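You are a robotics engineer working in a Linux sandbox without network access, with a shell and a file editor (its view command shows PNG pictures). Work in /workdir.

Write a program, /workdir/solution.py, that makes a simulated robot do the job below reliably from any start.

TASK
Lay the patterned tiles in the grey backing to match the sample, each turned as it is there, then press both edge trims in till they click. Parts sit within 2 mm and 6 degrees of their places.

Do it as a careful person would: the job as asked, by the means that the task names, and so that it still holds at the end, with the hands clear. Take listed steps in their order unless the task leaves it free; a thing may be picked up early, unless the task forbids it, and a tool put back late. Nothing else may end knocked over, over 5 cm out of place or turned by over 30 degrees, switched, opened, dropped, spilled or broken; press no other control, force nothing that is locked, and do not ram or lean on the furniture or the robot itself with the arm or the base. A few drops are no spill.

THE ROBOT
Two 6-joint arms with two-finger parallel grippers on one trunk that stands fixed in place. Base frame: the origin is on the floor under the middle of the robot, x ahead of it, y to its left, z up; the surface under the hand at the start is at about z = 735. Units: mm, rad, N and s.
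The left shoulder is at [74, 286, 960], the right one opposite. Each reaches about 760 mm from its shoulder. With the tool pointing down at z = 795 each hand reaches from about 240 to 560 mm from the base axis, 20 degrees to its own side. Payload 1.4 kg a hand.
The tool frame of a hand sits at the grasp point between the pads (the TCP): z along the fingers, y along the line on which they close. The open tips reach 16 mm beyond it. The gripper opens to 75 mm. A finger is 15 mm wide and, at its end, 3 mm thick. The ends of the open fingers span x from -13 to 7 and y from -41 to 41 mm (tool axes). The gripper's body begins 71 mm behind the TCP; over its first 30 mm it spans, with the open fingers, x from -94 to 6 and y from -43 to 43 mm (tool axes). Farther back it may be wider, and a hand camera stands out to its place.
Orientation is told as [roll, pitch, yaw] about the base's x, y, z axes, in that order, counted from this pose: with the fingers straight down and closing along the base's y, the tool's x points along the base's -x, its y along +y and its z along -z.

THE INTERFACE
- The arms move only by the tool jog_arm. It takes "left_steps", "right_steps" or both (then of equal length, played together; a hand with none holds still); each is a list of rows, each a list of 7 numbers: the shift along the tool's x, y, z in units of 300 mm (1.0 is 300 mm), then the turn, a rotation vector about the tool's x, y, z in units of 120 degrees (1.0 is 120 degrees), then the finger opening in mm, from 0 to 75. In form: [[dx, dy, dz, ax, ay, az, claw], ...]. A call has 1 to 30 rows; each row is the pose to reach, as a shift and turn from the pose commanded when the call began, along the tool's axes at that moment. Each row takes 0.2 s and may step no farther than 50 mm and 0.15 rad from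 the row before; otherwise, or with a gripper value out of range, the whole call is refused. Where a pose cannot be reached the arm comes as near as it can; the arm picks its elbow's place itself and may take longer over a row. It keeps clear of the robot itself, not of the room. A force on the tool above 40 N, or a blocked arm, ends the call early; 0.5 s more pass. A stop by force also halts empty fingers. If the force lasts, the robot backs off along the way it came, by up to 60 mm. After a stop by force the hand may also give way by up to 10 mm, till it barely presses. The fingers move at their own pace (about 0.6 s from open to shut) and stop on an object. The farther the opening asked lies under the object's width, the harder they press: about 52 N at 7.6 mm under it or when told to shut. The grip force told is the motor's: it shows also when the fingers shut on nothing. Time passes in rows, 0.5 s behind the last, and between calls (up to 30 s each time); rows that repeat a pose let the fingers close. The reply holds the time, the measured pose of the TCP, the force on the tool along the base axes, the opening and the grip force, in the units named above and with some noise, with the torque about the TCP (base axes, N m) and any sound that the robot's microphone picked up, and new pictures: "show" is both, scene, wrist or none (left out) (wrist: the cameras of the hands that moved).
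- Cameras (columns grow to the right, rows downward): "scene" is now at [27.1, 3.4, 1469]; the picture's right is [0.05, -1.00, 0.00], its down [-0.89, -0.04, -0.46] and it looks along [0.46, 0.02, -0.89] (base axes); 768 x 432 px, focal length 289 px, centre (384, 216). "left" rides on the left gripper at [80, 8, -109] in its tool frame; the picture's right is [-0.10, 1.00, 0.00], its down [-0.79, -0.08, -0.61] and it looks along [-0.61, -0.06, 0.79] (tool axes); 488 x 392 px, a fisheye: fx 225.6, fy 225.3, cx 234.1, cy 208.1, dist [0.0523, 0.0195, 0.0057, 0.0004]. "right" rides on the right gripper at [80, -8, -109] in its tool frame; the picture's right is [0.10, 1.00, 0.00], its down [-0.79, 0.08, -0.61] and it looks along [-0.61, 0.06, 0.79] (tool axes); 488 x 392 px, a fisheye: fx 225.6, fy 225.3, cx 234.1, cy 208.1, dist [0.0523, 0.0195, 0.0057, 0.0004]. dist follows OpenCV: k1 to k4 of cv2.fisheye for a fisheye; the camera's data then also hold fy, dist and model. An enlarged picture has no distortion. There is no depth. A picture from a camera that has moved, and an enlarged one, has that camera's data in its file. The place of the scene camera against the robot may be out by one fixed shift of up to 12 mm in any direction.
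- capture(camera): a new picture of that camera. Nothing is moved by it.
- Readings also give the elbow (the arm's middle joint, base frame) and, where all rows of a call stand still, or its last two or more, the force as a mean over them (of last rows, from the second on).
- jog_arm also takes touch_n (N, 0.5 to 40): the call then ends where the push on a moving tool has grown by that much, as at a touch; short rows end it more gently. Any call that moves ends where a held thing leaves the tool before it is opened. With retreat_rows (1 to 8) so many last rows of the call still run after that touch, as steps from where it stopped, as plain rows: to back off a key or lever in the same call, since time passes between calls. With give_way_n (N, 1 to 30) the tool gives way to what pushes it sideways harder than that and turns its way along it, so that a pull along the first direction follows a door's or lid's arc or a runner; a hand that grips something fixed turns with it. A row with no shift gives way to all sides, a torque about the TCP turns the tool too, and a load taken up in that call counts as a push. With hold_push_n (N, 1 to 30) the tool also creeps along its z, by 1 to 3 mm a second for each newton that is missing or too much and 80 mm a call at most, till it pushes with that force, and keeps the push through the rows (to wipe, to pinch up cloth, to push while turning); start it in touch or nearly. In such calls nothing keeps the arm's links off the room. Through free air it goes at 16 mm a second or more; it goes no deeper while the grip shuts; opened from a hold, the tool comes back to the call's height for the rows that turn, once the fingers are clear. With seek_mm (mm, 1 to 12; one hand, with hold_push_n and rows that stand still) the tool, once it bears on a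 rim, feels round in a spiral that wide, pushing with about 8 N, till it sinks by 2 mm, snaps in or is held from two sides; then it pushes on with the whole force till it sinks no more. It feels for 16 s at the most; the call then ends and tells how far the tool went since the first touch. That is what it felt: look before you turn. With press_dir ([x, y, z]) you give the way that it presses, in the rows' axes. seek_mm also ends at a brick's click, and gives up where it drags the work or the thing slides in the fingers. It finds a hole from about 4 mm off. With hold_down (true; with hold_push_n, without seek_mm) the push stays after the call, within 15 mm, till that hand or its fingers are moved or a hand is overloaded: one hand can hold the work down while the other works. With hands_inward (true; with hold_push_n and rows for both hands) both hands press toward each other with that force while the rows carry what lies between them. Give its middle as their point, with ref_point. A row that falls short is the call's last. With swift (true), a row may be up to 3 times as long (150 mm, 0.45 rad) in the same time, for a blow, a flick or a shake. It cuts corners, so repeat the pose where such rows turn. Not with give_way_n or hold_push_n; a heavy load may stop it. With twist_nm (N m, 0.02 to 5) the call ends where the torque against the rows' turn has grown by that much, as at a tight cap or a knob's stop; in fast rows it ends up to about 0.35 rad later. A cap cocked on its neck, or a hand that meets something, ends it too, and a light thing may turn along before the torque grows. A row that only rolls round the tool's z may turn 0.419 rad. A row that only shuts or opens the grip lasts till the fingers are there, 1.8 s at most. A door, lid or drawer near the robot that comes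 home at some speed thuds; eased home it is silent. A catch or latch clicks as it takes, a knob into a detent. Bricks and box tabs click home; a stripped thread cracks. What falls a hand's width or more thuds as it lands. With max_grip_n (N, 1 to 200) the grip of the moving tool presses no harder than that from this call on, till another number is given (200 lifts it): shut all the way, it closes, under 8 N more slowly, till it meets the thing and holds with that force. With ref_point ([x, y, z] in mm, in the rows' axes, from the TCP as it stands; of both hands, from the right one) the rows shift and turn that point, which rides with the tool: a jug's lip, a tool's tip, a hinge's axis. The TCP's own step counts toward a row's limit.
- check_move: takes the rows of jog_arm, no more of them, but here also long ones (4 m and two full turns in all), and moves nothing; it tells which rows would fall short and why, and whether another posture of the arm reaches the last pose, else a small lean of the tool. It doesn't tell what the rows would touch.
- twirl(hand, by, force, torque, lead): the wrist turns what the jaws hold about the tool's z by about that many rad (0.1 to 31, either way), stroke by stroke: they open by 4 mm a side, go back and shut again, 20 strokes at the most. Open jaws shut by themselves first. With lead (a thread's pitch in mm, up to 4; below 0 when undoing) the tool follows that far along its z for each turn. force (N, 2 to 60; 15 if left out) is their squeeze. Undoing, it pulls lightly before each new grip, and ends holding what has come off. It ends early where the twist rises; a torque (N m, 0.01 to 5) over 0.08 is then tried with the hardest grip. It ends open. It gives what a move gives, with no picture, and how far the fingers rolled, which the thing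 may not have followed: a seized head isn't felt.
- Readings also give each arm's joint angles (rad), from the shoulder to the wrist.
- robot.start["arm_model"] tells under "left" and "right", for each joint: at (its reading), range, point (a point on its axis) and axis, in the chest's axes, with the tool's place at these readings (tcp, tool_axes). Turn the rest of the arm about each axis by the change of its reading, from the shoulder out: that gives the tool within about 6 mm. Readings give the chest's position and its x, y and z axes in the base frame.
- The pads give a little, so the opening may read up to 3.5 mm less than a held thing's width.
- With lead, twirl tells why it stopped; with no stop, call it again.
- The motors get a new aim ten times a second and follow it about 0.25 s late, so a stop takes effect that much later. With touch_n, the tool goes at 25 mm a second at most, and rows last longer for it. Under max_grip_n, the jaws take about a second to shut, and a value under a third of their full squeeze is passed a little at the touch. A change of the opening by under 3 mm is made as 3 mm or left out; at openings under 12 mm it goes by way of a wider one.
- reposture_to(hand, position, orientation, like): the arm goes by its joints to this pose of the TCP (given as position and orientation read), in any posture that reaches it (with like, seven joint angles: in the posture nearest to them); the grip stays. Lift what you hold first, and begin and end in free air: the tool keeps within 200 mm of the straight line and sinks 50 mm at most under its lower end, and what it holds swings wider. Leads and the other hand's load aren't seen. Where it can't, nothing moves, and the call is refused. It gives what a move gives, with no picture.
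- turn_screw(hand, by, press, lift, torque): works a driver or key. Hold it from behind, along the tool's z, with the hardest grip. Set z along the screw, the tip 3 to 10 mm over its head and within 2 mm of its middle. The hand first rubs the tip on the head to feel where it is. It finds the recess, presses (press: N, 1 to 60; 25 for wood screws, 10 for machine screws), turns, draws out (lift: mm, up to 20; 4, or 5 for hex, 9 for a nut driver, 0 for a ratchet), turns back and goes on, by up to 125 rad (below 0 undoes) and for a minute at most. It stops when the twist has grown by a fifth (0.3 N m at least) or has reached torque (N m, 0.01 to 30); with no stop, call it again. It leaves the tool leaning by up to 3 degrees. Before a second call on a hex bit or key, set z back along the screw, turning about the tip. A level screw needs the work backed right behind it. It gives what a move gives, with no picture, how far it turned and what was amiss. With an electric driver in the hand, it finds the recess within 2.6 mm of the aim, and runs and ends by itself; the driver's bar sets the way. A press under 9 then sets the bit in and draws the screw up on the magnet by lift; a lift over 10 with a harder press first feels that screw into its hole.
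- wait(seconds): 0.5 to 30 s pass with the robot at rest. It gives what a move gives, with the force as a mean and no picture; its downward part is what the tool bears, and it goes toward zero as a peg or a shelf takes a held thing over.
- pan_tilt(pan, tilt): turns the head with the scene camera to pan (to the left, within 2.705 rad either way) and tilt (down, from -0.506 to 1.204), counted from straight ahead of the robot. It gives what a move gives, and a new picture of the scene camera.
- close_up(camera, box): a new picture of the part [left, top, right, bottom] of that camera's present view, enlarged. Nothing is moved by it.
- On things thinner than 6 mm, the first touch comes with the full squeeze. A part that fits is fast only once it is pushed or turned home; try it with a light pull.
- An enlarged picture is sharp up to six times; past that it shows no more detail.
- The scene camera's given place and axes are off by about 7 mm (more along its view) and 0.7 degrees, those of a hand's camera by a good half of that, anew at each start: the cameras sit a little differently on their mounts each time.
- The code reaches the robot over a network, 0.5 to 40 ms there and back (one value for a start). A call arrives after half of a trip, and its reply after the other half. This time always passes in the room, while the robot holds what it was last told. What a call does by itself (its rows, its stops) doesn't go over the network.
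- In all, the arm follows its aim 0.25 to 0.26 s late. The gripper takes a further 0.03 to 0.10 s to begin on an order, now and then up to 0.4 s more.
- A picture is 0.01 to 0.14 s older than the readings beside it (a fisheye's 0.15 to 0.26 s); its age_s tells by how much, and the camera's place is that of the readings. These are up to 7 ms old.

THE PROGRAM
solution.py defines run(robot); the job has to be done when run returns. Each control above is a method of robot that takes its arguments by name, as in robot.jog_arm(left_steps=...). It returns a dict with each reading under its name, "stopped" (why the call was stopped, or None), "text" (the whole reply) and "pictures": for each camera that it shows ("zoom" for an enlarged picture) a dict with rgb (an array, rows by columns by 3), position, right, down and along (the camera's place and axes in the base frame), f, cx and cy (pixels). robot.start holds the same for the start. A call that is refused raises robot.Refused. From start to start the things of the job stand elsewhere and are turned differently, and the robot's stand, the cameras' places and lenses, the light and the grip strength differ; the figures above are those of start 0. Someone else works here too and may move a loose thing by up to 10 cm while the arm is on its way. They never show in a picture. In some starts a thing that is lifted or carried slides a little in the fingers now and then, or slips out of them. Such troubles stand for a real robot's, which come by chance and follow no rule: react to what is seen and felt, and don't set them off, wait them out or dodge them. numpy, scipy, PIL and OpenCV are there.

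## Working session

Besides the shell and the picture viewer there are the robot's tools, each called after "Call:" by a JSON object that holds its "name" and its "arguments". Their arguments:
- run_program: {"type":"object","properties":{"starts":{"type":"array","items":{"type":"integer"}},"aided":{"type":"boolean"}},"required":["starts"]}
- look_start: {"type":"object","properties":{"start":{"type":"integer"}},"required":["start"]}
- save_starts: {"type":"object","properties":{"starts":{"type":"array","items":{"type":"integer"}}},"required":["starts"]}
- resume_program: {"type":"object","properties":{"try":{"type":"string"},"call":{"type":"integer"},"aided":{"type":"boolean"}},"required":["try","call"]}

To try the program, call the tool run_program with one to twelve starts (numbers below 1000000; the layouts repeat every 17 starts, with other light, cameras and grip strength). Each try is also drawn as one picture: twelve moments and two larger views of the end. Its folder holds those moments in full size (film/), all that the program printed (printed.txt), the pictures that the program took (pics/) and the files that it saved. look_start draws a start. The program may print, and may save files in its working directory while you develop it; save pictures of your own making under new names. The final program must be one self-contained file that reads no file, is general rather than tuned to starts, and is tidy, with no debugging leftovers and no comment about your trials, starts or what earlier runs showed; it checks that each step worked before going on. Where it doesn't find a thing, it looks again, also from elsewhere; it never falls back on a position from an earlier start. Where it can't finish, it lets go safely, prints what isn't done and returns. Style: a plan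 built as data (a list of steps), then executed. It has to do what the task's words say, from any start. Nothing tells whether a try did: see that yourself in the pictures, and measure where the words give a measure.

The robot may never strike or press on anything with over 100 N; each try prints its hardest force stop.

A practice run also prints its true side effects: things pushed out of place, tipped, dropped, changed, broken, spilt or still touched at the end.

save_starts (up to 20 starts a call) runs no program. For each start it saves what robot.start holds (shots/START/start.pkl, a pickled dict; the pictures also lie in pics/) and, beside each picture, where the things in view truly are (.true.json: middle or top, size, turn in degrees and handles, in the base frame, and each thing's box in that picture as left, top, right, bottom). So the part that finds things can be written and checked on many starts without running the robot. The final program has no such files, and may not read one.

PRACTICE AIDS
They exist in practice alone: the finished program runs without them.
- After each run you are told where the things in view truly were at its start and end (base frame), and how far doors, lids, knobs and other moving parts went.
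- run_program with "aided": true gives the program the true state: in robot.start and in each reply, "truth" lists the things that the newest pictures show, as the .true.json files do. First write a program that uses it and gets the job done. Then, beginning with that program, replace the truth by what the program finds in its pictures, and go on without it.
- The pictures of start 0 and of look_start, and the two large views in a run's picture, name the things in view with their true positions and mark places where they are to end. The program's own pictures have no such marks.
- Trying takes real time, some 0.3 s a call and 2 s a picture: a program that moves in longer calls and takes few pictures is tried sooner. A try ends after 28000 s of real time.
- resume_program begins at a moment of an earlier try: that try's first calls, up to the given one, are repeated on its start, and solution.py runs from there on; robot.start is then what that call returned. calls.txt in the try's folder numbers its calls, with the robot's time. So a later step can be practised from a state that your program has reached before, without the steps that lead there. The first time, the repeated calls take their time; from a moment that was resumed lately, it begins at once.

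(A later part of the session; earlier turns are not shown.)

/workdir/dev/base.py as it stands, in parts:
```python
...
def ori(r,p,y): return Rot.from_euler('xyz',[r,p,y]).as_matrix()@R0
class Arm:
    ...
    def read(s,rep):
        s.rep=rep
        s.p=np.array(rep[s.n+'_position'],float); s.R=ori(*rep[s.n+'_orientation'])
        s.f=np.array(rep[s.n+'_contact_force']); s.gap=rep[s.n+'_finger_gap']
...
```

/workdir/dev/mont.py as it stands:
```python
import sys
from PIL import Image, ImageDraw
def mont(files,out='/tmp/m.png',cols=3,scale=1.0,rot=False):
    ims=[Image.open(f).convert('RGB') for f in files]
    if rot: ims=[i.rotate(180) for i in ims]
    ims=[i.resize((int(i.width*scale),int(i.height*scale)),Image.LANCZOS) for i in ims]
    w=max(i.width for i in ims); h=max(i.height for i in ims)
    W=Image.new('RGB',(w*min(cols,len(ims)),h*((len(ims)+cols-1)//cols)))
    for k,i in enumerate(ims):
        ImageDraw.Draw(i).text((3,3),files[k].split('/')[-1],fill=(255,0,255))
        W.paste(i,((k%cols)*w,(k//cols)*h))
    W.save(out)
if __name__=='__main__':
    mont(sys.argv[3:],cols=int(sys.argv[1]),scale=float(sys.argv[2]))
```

View /tmp/m.png

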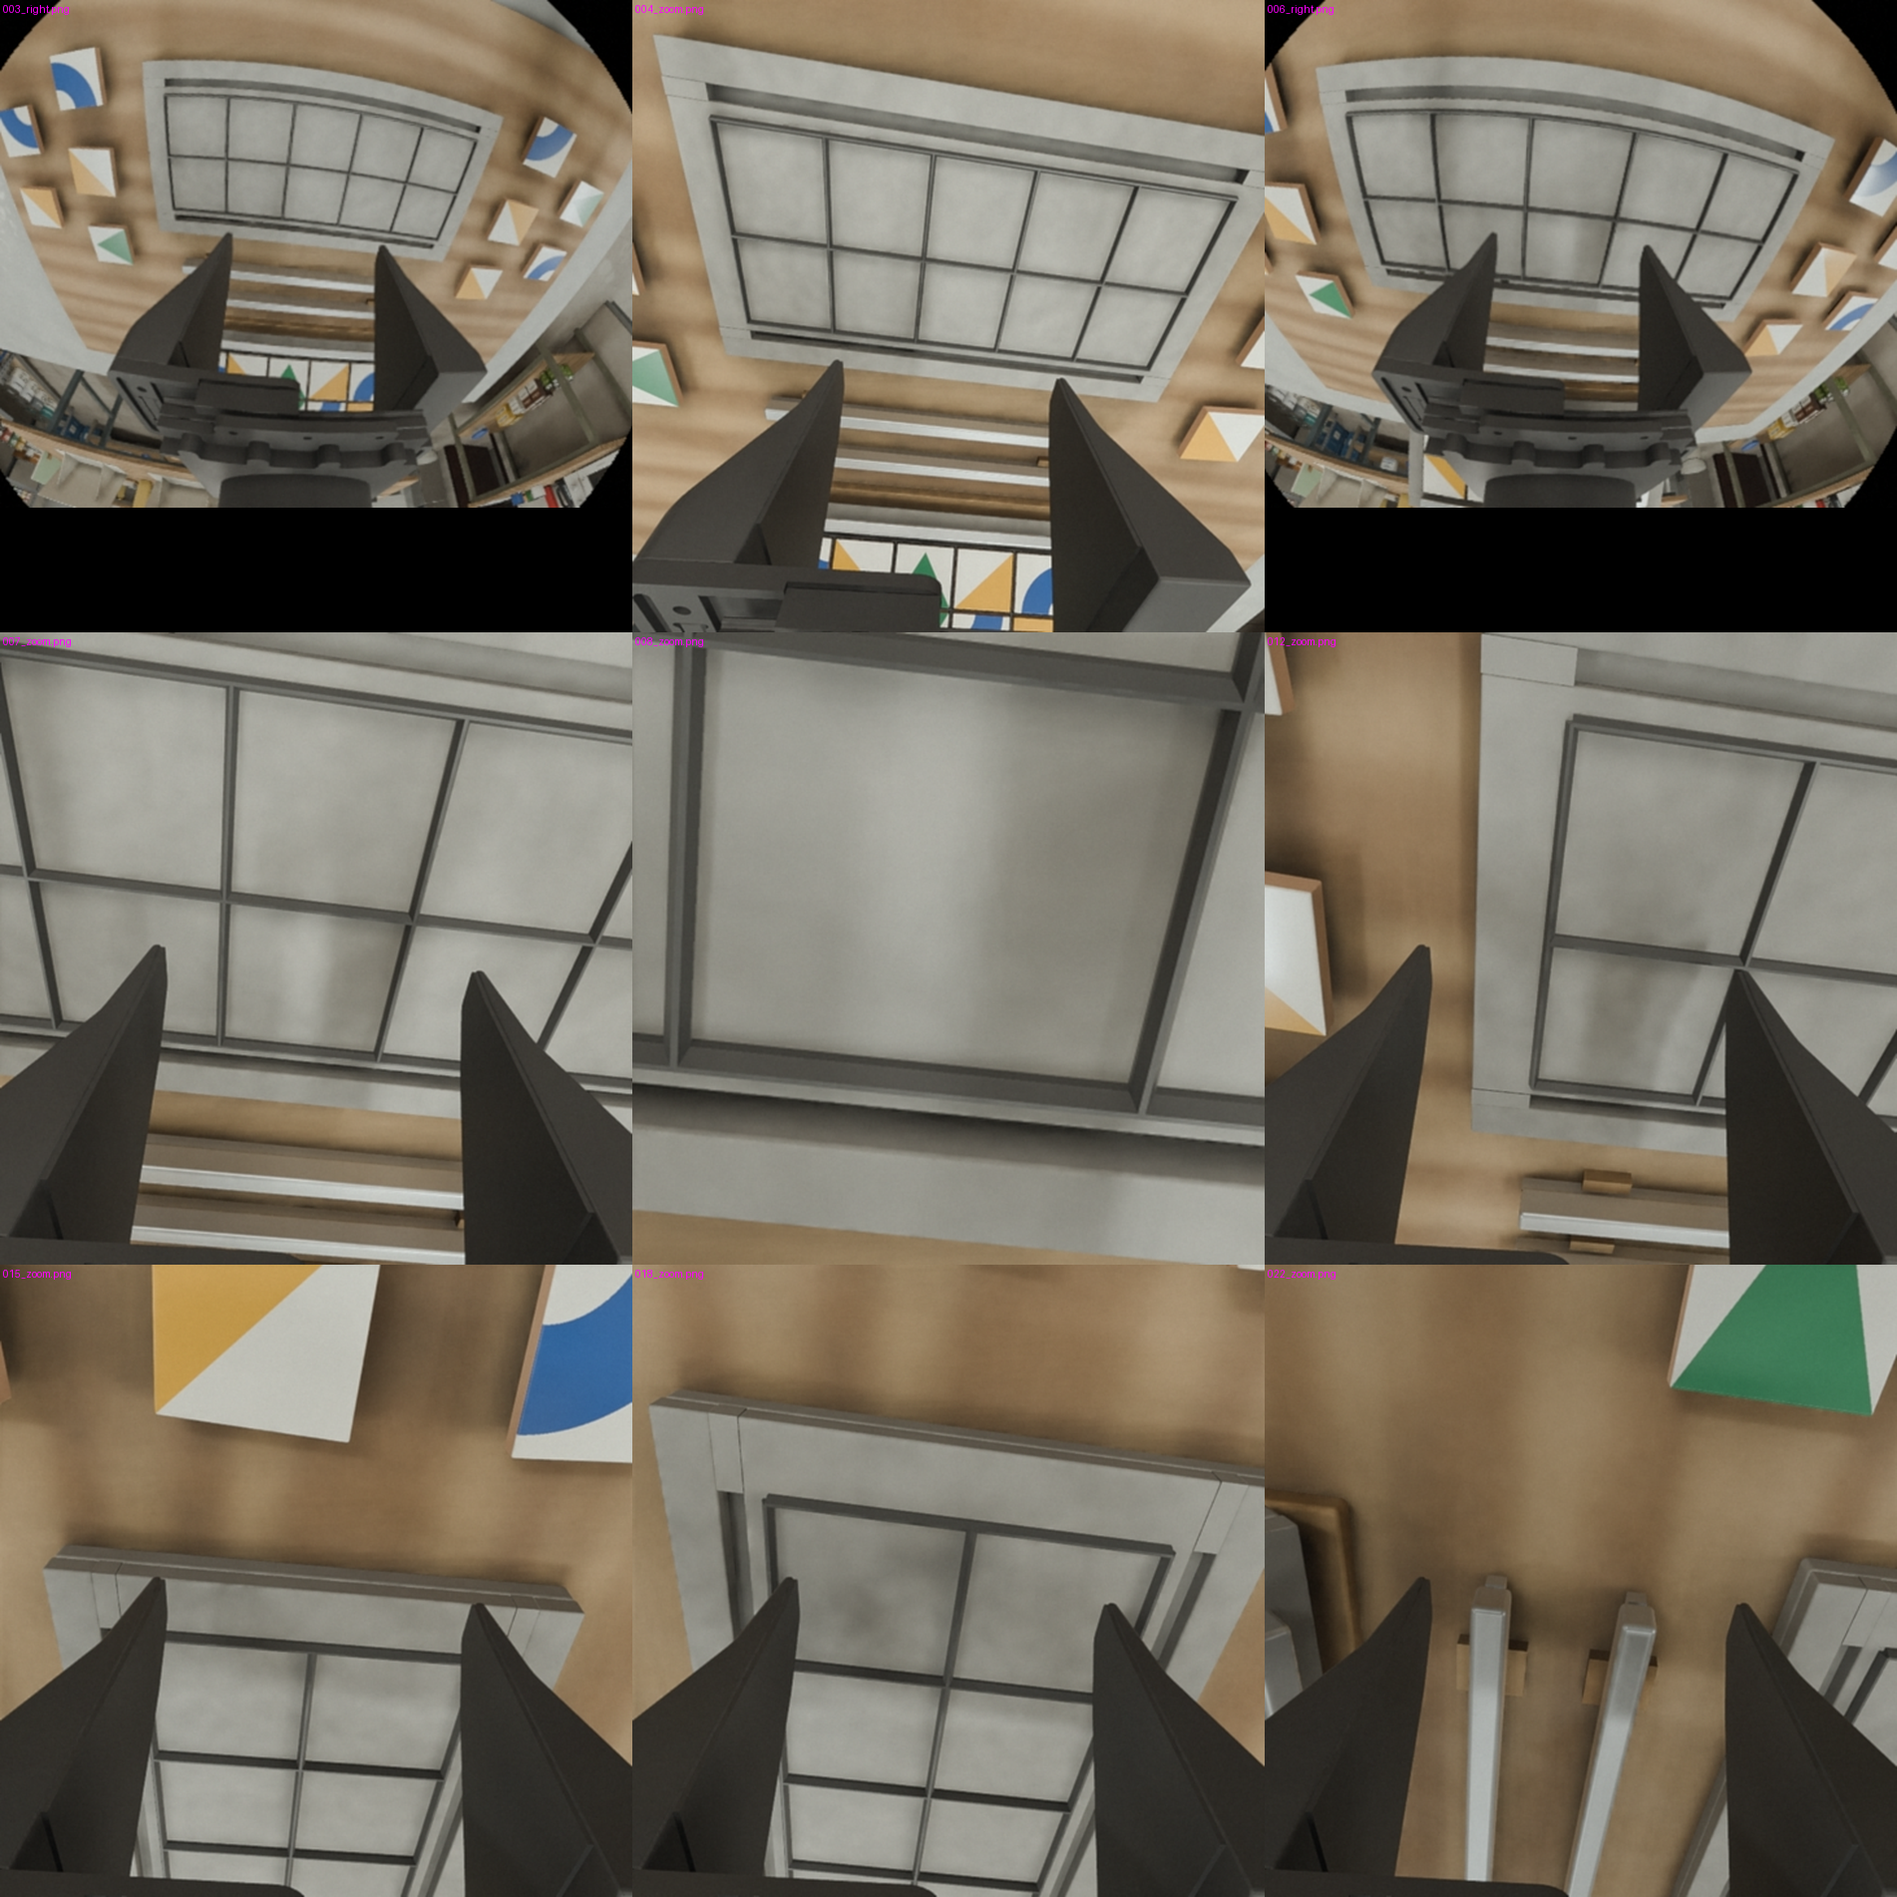

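```bash
cd /workdir; cat dev/base.py > solution.py; cat >> solution.py <<'EOF'
def run(robot):
    L=Arm(robot,'left'); R=Arm(robot,'right')
    out=[]
    def look(a,boxes=(),full=False,tag=''):
        if full:
            rep=robot.capture(camera=a.n); out.append((tag,a.n,a.rep,rep))
        for b in boxes:
            rep=robot.close_up(camera=a.n,box=b); out.append((tag,a.n,a.rep,rep))
    log=[]
    def go(a,*p,**k):
        rep=a.go(*p,**k); log.append((a.n,a.cp.copy(),a.cR.copy(),{k:v for k,v in rep.items() if k!='pictures'})); return rep
    go(L,[300,300,960],ori(0,0,0))
    rep=go(R,[400,-50,810],ori(0,0,0)); print(rep['text'])
    look(R,[[130,100,340,270]],True,'geo')
    for t in range(3):
        rep=robot.wait(seconds=2); R.read(rep); print('wait',R.p-R.cp,R.f)
    c=R.cp.copy()
    for ax in range(3):
        for d in [1,2,3,4,6,8,7,6,5,4,2,0,-2,-4,-2,0]:
            p=c.copy(); p[ax]+=d
            go(R,p)
            if d in(8,-4): look(R,[[130,100,340,270]],tag='step')
    for y in [1,2,3,2,1,0,-1,0]:
        go(R,None,ori(0,0,np.radians(y)))
    go(R,[350,-60,800],ori(0,0,0.8)); look(R,[[130,100,340,270]],True,'geo')
    go(R,[470,-150,800],ori(0,0,1.57)); look(R,[[130,100,340,270],[150,100,250,200],[220,100,320,200]],True,'geo')
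    go(R,[360,-150,800],ori(0,0,1.57)); look(R,[[130,100,340,270],[190,110,270,190]],True,'geo')
    go(R,[560,-185,790],ori(0,0,1.57)); look(R,[[190,150,280,240]],True,'trim')
    go(R,[530,-200,790],ori(0,0,1.57)@Rot.from_rotvec([0,-0.7,0]).as_matrix()); look(R,[[180,150,300,270]],True,'trim')
    rep=go(R,[400,-100,900],ori(0,0,1.57))
    go(L,[400,20,920],ori(0,0,0),g=50)
    go(R,[400,-50,900],ori(0,0,1.57)@Rot.from_rotvec([0,-0.9,0]).as_matrix()); look(R,[[170,140,300,270]],True,'finger')
    go(L,[400,20,920],ori(0,0,-1.57),g=50); look(R,[[170,140,300,270]],True,'finger')
    look(L,[[130,100,340,270]],True,'gap50')
    go(L,g=0,hold=3); look(L,[[130,100,340,270],[194,150,274,230]],True,'gap0')
    pickle.dump((out,log),open('out.pkl','wb'))
EOF
```

```text
(no output)
```

Call:
{"name": "run_program", "arguments": {"starts": [7]}}

```text
start 7: the program ran to its end; ended at 69 s after 101 calls; force stops 0; side effects: none; picture: runs/004_start7/film.png
truly, at the start (base frame, mm): yellow patterned tile middle [435.0, -250.0, 759.0], turned 87.0 degrees; blue patterned tile middle [345.0, 200.0, 759.0], turned -93.0 degrees; green patterned tile middle [390.0, 290.0, 759.0], turned 177.0 degrees; blue patterned tile middle [390.0, -340.0, 759.0], turned -177.0 degrees; yellow patterned tile middle [435.0, 200.0, 759.0], turned -90.0 degrees; blue patterned tile middle [345.0, -250.0, 759.0], turned 3.0 degrees; yellow patterned tile middle [480.0, -340.0, 759.0], turned -93.0 degrees; green patterned tile middle [525.0, -250.0, 759.0], turned -180.0 degrees; yellow patterned tile middle [525.0, 200.0, 759.0], turned 93.0 degrees; blue patterned tile middle [480.0, 290.0, 759.0], turned 90.0 degrees; aluminium edge trim middle [545.0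, -25.0, 757.0], turned -90.0 degrees; aluminium edge trim middle [590.0, -25.0, 757.0], turned -90.0 degrees; grey tile backing middle [415.0, -25.0, 758.0], turned -90.0 degrees; orange work t-shirt middle [410.0, -654.0, 776.0], its own corners (two of the hem, then the upper outer ends) [[274.0, -610.0, 737.0], [410.0, -636.0, 736.0], [324.0, -731.0, 738.0], [340.0, -575.0, 736.0]], the middle of its top edge [549.0, -663.0, 744.0], 13% lying open; tiling kit board middle [515.0, -25.0, 745.0], turned -90.0 degrees
truly, at the end (base frame, mm): yellow patterned tile middle [435.0, -250.0, 759.0], turned 87.0 degrees; blue patterned tile middle [345.0, 200.0, 759.0], turned -93.0 degrees; green patterned tile middle [390.0, 290.0, 759.0], turned 177.0 degrees; blue patterned tile middle [390.0, -340.0, 759.0], turned -177.0 degrees; yellow patterned tile middle [435.0, 200.0, 759.0], turned -90.0 degrees; blue patterned tile middle [345.0, -250.0, 759.0], turned 3.0 degrees; yellow patterned tile middle [480.0, -340.0, 759.0], turned -93.0 degrees; green patterned tile middle [525.0, -250.0, 759.0], turned -180.0 degrees; yellow patterned tile middle [525.0, 200.0, 759.0], turned 93.0 degrees; blue patterned tile middle [480.0, 290.0, 759.0], turned 90.0 degrees; aluminium edge trim middle [545.0, -25.0, 757.0], turned -90.0 degrees; aluminium edge trim middle [590.0, -25.0, 757.0], turned -90.0 degrees; grey tile backing middle [415.0, -25.0, 758.0], turned -90.0 degrees; tiling kit board middle [515.0, -25.0, 745.0], turned -90.0 degrees; finished border sample middle [710.0, -25.0, 830.0], turned -90.0 degrees
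   0.29 -0.29] f [-3.6 -1.3  0.1] gap 74.9 None t 42.3
right cmd [400. -50. 808.] err [0.6 0.8 3.1] rot [ 0.63  0.11 -0.29] f [-1.1 -0.4  0.2] gap 74.9 None t 43.0
right cmd [400. -50. 806.] err [1.3 1.7 3.5] rot [ 0.69 -0.12 -0.17] f [ 0.6 -0.5  0.2] gap 74.9 None t 43.7
right cmd [400. -50. 808.] err [0.4 0.8 1.5] rot [ 0.57  0.11 -0.23] f [-0.9 -0.4  0.1] gap 74.9 None t 44.5
right cmd [400. -50. 810.] err [ 0.   0.4 -0.5] rot [ 0.52  0.17 -0.23] f [-0.7 -0.7  0.3] gap 74.9 None t 45.2
right cmd [400. -50. 810.] err [ 1.2 -0.7  0.7] rot [ 0.23 -0.11 -0.6 ] f [1.7 0.6 1. ] gap 74.9 None t 45.9
right cmd [400. -50. 810.] err [ 0.7 -0.7  0.6] rot [ 0.23  0.01 -0.68] f [ 0.  -0.3  0.5] gap 74.9 None t 46.6
right cmd [400. -50. 810.] err [ 1.1 -0.7  1.2] rot [ 0.29 -0.1  -0.59] f [-0.5 -0.4  0.2] gap 74.9 None t 47.3
right cmd [400. -50. 810.] err [ 1.5 -0.2  1.2] rot [ 0.29 -0.16 -0.22] f [1.3 0.  0.6] gap 74.9 None t 48.0
right cmd [400. -50. 810.] err [ 0.9 -0.1  1.4] rot [ 0.   -0.11 -0.08] f [-1.3 -0.9  0.8] gap 74.9 None t 48.7
right cmd [400. -50. 810.] err [ 0.5 -0.1  0.1] rot [ 0.11 -0.11  0.  ] f [0.8 1.  0.1] gap 74.9 None t 49.4
right cmd [400. -50. 810.] err [ 0.8 -0.1  0. ] rot [ 0.11 -0.12  0.31] f [0.4 0.7 0.4] gap 74.9 None t 50.1
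right cmd [400. -50. 810.] err [ 0.2 -0.1 -0.3] rot [ 0.   0.  -0.4] f [ 0.7  0.5 -0.4] gap 74.9 None t 50.9
right cmd [350. -60. 800.] err [ 0.5 -1.8 -2.1] rot [-0.17  0.4  -0.63] f [-2.8 -2.2 -0.1] gap 74.9 None t 52.7
right cmd [ 470. -150.  800.] err [0.1 1.2 1.6] rot [ 0.17 -0.4  -0.17] f [-4.8 -2.4  0.2] gap 74.9 None t 54.4
right cmd [ 360. -150.  800.] err [ 0.8 -0.7 -1.9] rot [ 0.11  0.06 -0.06] f [ 1.9  0.2 -1.4] gap 74.9 None t 55.5
right cmd [ 560. -185.  790.] err [-0.5  1.7  2.5] rot [-0.12 -0.4  -0.06] f [-4.4 -1.1 -0.2] gap 74.9 None t 57.3
right cmd [ 530. -200.  790.] err [-0.6  0.9 -4.2] rot [-0.51  0.53 -0.13] f [ 2.7 -0.7  0.3] gap 74.9 None t 58.8
right cmd [ 400. -100.  900.] err [ 0.3 -1.5 -2.3] rot [0.11 0.11 0.06] f [-0.1  0.4 -0.2] gap 74.9 None t 60.3
left cmd [400.  20. 920.] err [-19.   58.2   9.3] rot [-0.29 -0.23  0.11] f [-2.   1.9 -0.4] gap 50.2 None t 62.2
right cmd [400. -50. 900.] err [ 0.7 -0.1 -2.2] rot [-0.57  0.18 -0.01] f [1.4 1.  0.4] gap 74.9 None t 64.2
left cmd [400.  20. 920.] err [-19.2  56.1   6.3] rot [0.29 0.17 0.63] f [ 1.2 -0.9  0.1] gap 50.2 None t 67.1
left cmd [400.  20. 920.] err [-20.2  57.1   7.1] rot [0.29 0.12 0.34] f [ 0.4 -0.2 -1. ] gap 0.0 None t 68.8
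```

```bash
cd /workdir/runs/004_start7; cut -c1-200 printed.txt | head -75; python3 -c "
import pickle
out,log=pickle.load(open('out.pkl','rb'))
print([l[3]['text'] for l in log if l[0]=='left'][1])
for i,o in enumerate(out): print(i,o[0],o[1],{k:(v['f'],v['cx'],v['cy']) for k,v in o[3]['pictures'].items()})
"; ls pics/*.png | tr '\n' ' '; python3 /workdir/dev/mont.py 3 1.3 $(ls pics/*.png | tail -12)
```

```text
left cmd [300. 300. 960.] err [0.8 1.2 0.2] rot [ 0.23  0.29 -0.12] f [0.5 0.7 1. ] gap 74.9 None t 1.1
right cmd [400. -50. 810.] err [ 0.2 -0.1  2.9] rot [ 0.8  -0.   -0.17] f [-2.1 -1.3  0.7] gap 74.9 None t 3.2
time_s: 3.2
left_position: [300.6, 301.0, 960.2]
left_orientation: [0.003, 0.007, -0.003]
left_contact_force: [1.0, 0.9, 0.6]
left_wrist_torque: [0.02, 0.01, -0.01]
left_finger_gap: 74.9
left_finger_force: 0.0
left_joint angles: [-0.002, 0.058, 0.0, 1.847, 1.244, 1.574, -0.005]
left_elbow: [95.1, 300.0, 1223.9]
right_position: [400.2, -50.1, 812.9]
right_orientation: [0.014, 0.0, -0.003]
right_contact_force: [-2.1, -1.3, 0.7]
right_wrist_torque: [-0.01, 0.0, 0.05]
right_finger_gap: 74.9
right_finger_force: 0.0
right_joint angles: [0.572, 0.848, 0.0, 1.292, 0.995, 1.559, 0.576]
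right_elbow: [243.0, -182.0, 1134.7]
right joints allow a turn about the tool's z of: [1.396, -2.618]
chest position: [0.0, -0.1, 960.1]
chest axes: [[1.0, 0.0, 0.0], [0.0, 1.0, 0.0], [0.0, 0.0, 1.0]]
head pan, tilt: [-0.164, 1.058]
wait [0.4 0.4 2.9] [-2.  -1.2  0.7]
wait [0.4 0.7 2.8] [-1.3 -1.  -1.1]
wait [0.5 0.8 2.8] [-1.3 -1.1  0.5]
right cmd [401. -50. 810.] err [0.1 0.7 2.5] rot [ 0.69 -0.   -0.23] f [-1.8 -1.  -0.4] gap 74.9 None t 11.5
right cmd [402. -50. 810.] err [-0.3  1.5  2.3] rot [ 0.69  0.11 -0.23] f [-3.6 -2.2  0.6] gap 74.9 None t 12.2
right cmd [403. -50. 810.] err [-0.4  1.4  1.9] rot [ 0.69 -0.   -0.23] f [-1.5 -0.9  0.1] gap 74.9 None t 12.9
right cmd [404. -50. 810.] err [-0.2  1.5  1.7] rot [ 0.69  0.11 -0.29] f [-1.7 -0.2  0.6] gap 74.9 None t 13.6
right cmd [406. -50. 810.] err [-0.3  1.8  2.4] rot [ 0.69  0.11 -0.29] f [-2.6 -0.9  1.1] gap 74.9 None t 14.3
right cmd [408. -50. 810.] err [-0.7  2.6  2.1] rot [ 0.69 -0.   -0.29] f [-1.6 -0.1 -0.1] gap 74.9 None t 15.0
right cmd [407. -50. 810.] err [0.8 2.5 2.3] rot [ 0.8  -0.12 -0.29] f [ 1.9 -0.1  0.4] gap 74.9 None t 15.8
right cmd [406. -50. 810.] err [0.8 2.6 1.8] rot [ 0.69  0.11 -0.17] f [0.2 0.2 0.5] gap 74.9 None t 16.5
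right cmd [405. -50. 810.] err [-0.8  1.7 -0.7] rot [ 0.4   0.52 -0.12] f [-1.3 -1.6  0.2] gap 74.9 None t 17.2
right cmd [404. -50. 810.] err [-0.5  0.9 -1.5] rot [ 0.4   0.51 -0.23] f [ 3.1  2.9 -0.5] gap 74.9 None t 17.9
right cmd [402. -50. 810.] err [-0.8  0.5 -2.1] rot [ 0.29  0.69 -0.12] f [2.1 1.8 0.4] gap 74.9 None t 18.6
right cmd [400. -50. 810.] err [-0.1  0.  -1.7] rot [ 0.29  0.63 -0.23] f [ 1.7  1.  -1.2] gap 74.9 None t 19.3
right cmd [398. -50. 810.] err [-0.2 -0.5 -2. ] rot [ 0.29  0.63 -0.23] f [1.5 0.4 0.1] gap 74.9 None t 20.0
right cmd [396. -50. 810.] err [-0.4 -0.5 -1.5] rot [ 0.4   0.57 -0.17] f [ 3.3  2.4 -0.5] gap 74.9 None t 20.7
right cmd [398. -50. 810.] err [-1.4 -0.6 -1.5] rot [ 0.4   0.51 -0.29] f [-3.7 -1.4  0.6] gap 74.9 None t 21.4
right cmd [400. -50. 810.] err [-0.8  0.   0.4] rot [ 0.57  0.23 -0.4 ] f [-2.9 -1.2  0.1] gap 74.9 None t 22.2
right cmd [400. -49. 810.] err [0.  1.2 1.5] rot [ 0.69 -0.   -0.23] f [-2.4 -1.3  0.4] gap 74.9 None t 22.9
right cmd [400. -48. 810.] err [0.4 0.4 1.2] rot [ 0.69 -0.   -0.23] f [-2.  -1.9 -0.1] gap 74.9 None t 23.6
right cmd [400. -47. 810.] err [0.7 0.1 1.6] rot [ 0.69 -0.   -0.34] f [-4.5 -2.3 -0.8] gap 74.9 None t 24.3
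right cmd [400. -46. 810.] err [0.3 0.2 1.5] rot [ 0.69  0.11 -0.23] f [-4.9 -3.4 -0.3] gap 74.9 None t 25.0
right cmd [400. -44. 810.] err [ 0.1 -0.2  1.2] rot [ 0.63  0.11 -0.23] f [-3.8 -3.1  0.4] gap 74.9 None t 25.7
right cmd [400. -42. 810.] err [0.5 0.1 2.1] rot [ 0.69  0.11 -0.23] f [-1.8 -1.2  0.4] gap 74.9 None t 26.4
right cmd [400. -43. 810.] err [0.7 1.  2.2] rot [ 0.69 -0.   -0.23] f [-0.2 -0.1  1.1] gap 74.9 None t 27.1
right cmd [400. -44. 810.] err [1.  1.6 2.3] rot [ 0.69 -0.   -0.23] f [ 1.4 -0.5  0.8] gap 74.9 None t 27.9
right cmd [400. -45. 810.] err [1.7 1.9 2.5] rot [ 0.69 -0.   -0.4 ] f [2.8 2.4 0.6] gap 74.9 None t 28.6
right cmd [400. -46. 810.] err [-0.1  0.8  0.3] rot [ 0.52  0.4  -0.4 ] f [ 2.6  1.8 -0.9] gap 74.9 None t 29.3
right cmd [400. -48. 810.] err [-1.9  1.8 -1.6] rot [ 0.29  0.57 -0.29] f [0.5 1.6 0.2] gap 74.9 None t 30.0
right cmd [400. -50. 810.] err [-1.5  1.6 -1.5] rot [ 0.29  0.57 -0.17] f [ 1.2  0.6 -0.3] gap 74.9 None t 30.7
right cmd [400. -52. 810.] err [-0.8  1.5 -1.4] rot [ 0.29  0.52 -0.17] f [ 4.   3.1 -0.5] gap 74.9 None t 31.6
right cmd [400. -54. 810.] err [-0.9  1.5 -1.8] rot [ 0.29  0.57 -0.29] f [2.1 0.9 0.1] gap 74.9 None t 32.3
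right cmd [400. -52. 810.] err [-1.9  0.3 -1.7] rot [ 0.29  0.69 -0.17] f [ 0.6  0.1 -0.3] gap 74.9 None t 33.0
right cmd [400. -50. 810.] err [-1.  -0.2 -1.2] rot [ 0.4   0.52 -0.17] f [-0.3 -0.4 -1.1] gap 74.9 None t 33.8
right cmd [400. -50. 811.] err [-1.  -0.2 -2. ] rot [ 0.4   0.4  -0.06] f [ 0.3 -0.4 -0.3] gap 74.9 None t 34.5
right cmd [400. -50. 812.] err [-1.4 -0.4 -2.9] rot [ 0.29  0.52 -0.12] f [ 0.3  0.1 -0.4] gap 74.9 None t 35.2
right cmd [400. -50. 813.] err [-0.5  0.1 -2.1] rot [ 0.4   0.52 -0.12] f [-1.3  0.1  0.9] gap 74.9 None t 35.9
right cmd [400. -50. 814.] err [-0.6  0.  -3. ] rot [ 0.29  0.52 -0.12] f [ 0.1  0.4 -1. ] gap 74.9 None t 36.6
right cmd [400. -50. 816.] err [-1.4 -0.4 -3.6] rot [ 0.17  0.69 -0.17] f [-1.  -0.2 -0.7] gap 74.9 None t 37.3
right cmd [400. -50. 818.] err [-1.4 -0.2 -4.2] rot [ 0.17  0.69 -0.17] f [-0.2  0.5 -0.6] gap 74.9 None t 38.0
right cmd [400. -50. 817.] err [-1.3  0.1 -3.3] rot [ 0.29  0.57 -0.17] f [ 1.   1.  -0.3] gap 74.9 None t 38.8
right cmd [400. -50. 816.] err [-1.3  0.3 -1.9] rot [ 0.29  0.57 -0.17] f [ 0.2 -0.5  0. ] gap 74.9 None t 39.5
right cmd [400. -50. 815.] err [-0.9  0.4 -0.9] rot [ 0.29  0.52 -0.23] f [-1.  -0.6 -1.1] gap 74.9 None t 40.2
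right cmd [400. -50. 814.] err [-0.7  0.3  0. ] rot [ 0.4   0.51 -0.23] f [0.6 0.3 0.3] gap 74.9 None t 40.9
right cmd [400. -50. 812.] err [0.2 0.6 1.5] rot [ 0.52  0.29 -0.17] f [0.9 0.8 0.3] gap 74.9 None t 41.6
right cmd [400. -50. 810.] err [ 0.1 -0.5  1.2] rot [ 0.4   0.29 -0.29] f [-3.6 -1.3  0.1] gap 74.9 None t 42.3
right cmd [400. -50. 808.] err [0.6 0.8 3.1] rot [ 0.63  0.11 -0.29] f [-1.1 -0.4  0.2] gap 74.9 None t 43.0
right cmd [400. -50. 806.] err [1.3 1.7 3.5] rot [ 0.69 -0.12 -0.17] f [ 0.6 -0.5  0.2] gap 74.9 None t 43.7
right cmd [400. -50. 808.] err [0.4 0.8 1.5] rot [ 0.57  0.11 -0.23] f [-0.9 -0.4  0.1] gap 74.9 None t 44.5
right cmd [400. -50. 810.] err [ 0.   0.4 -0.5] rot [ 0.52  0.17 -0.23] f [-0.7 -0.7  0.3] gap 74.9 None t 45.2
right cmd [400. -50. 810.] err [ 1.2 -0.7  0.7] rot [ 0.23 -0.11 -0.6 ] f [1.7 0.6 1. ] gap 74.9 None t 45.9
time_s: 62.2
left_position: [381.0, 78.2, 929.3]
left_orientation: [-0.005, -0.004, 0.002]
left_contact_force: [-2.0, 1.9, -0.4]
left_wrist_torque: [-0.03, 0.01, -0.04]
left_finger_gap: 50.2
left_finger_force: 0.0
left_joint angles: [0.545, 0.621, 0.0, 1.21, 1.306, 1.569, 0.548]
left_elbow: [208.0, 210.0, 1175.1]
left hand out of reach, approached as far as the arm can: row 7 (row 7: the arm would meet the other arm; short by 23.0 mm and 0.0 rad)
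right_position: [399.6, -100.8, 898.6]
right_orientation: [0.003, 0.0, 1.571]
right_contact_force: [-0.3, -0.9, 0.5]
right_wrist_torque: [0.02, -0.02, 0.03]
right_finger_gap: 74.9
right_finger_force: 0.1
right_joint angles: [0.62, 0.6, 0.0, 1.365, 1.18, 1.567, -0.951]
right_elbow: [198.0, -202.0, 1177.8]
left joints allow a turn about the tool's z of: [0.0, -1.396]
chest position: [0.0, -0.1, 960.1]
chest axes: [[1.0, -0.0001, 0.0], [0.0001, 1.0, 0.0], [0.0, 0.0, 1.0]]
head pan, tilt: [-0.164, 1.058]
0 geo right {'right': (225.6, 234.1, 208.1)}
1 geo right {'zoom': (459.7, 241.4, 301.0)}
2 step right {'zoom': (459.7, 241.4, 301.0)}
3 step right {'zoom': (459.7, 241.4, 301.0)}
4 step right {'zoom': (459.7, 241.4, 301.0)}
5 step right {'zoom': (459.7, 241.4, 301.0)}
6 step right {'zoom': (459.7, 241.4, 301.0)}
7 step right {'zoom': (459.7, 241.4, 301.0)}
8 geo right {'right': (225.6, 234.1, 208.1)}
9 geo right {'zoom': (459.7, 241.4, 301.0)}
10 geo right {'right': (225.6, 234.1, 208.1)}
11 geo right {'zoom': (459.7, 241.4, 301.0)}
12 geo right {'zoom': (978.7, 409.9, 522.9)}
13 geo right {'zoom': (976.7, 69.2, 522.9)}
14 geo right {'right': (225.6, 234.1, 208.1)}
15 geo right {'zoom': (459.7, 241.4, 301.0)}
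16 geo right {'zoom': (1269.5, 268.6, 589.9)}
17 trim right {'right': (225.6, 234.1, 208.1)}
18 trim right {'zoom': (1186.8, 239.0, 316.0)}
19 trim right {'right': (225.6, 234.1, 208.1)}
20 trim right {'zoom': (876.1, 219.2, 235.6)}
21 finger right {'right': (225.6, 234.1, 208.1)}
22 finger right {'zoom': (805.5, 240.3, 255.9)}
23 finger right {'right': (225.6, 234.1, 208.1)}
24 finger right {'zoom': (805.5, 240.3, 255.9)}
25 gap50 left {'left': (225.6, 234.1, 208.1)}
26 gap50 left {'zoom': (459.7, 241.4, 301.0)}
27 gap0 left {'left': (225.6, 234.1, 208.1)}
28 gap0 left {'zoom': (459.7, 241.4, 301.0)}
29 gap0 left {'zoom': (1338.6, 244.5, 355.7)}
pics/000_left.png pics/000_right.png pics/000_scene.png pics/003_right.png pics/004_zoom.png pics/016_zoom.png pics/026_zoom.png pics/036_zoom.png pics/046_zoom.png pics/056_zoom.png pics/066_zoom.png pics/080_right.png pics/081_zoom.png pics/083_right.png pics/084_zoom.png pics/085_zoom.png pics/086_zoom.png pics/088_right.png pics/089_zoom.png pics/090_zoom.png pics/093_right.png pics/094_zoom.png pics/096_right.png pics/097_zoom.png pics/102_right.png pics/103_zoom.png pics/105_right.png pics/106_zoom.png pics/107_left.png pics/108_zoom.png pics/110_left.png pics/111_zoom.png pics/112_zoom.png 
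```

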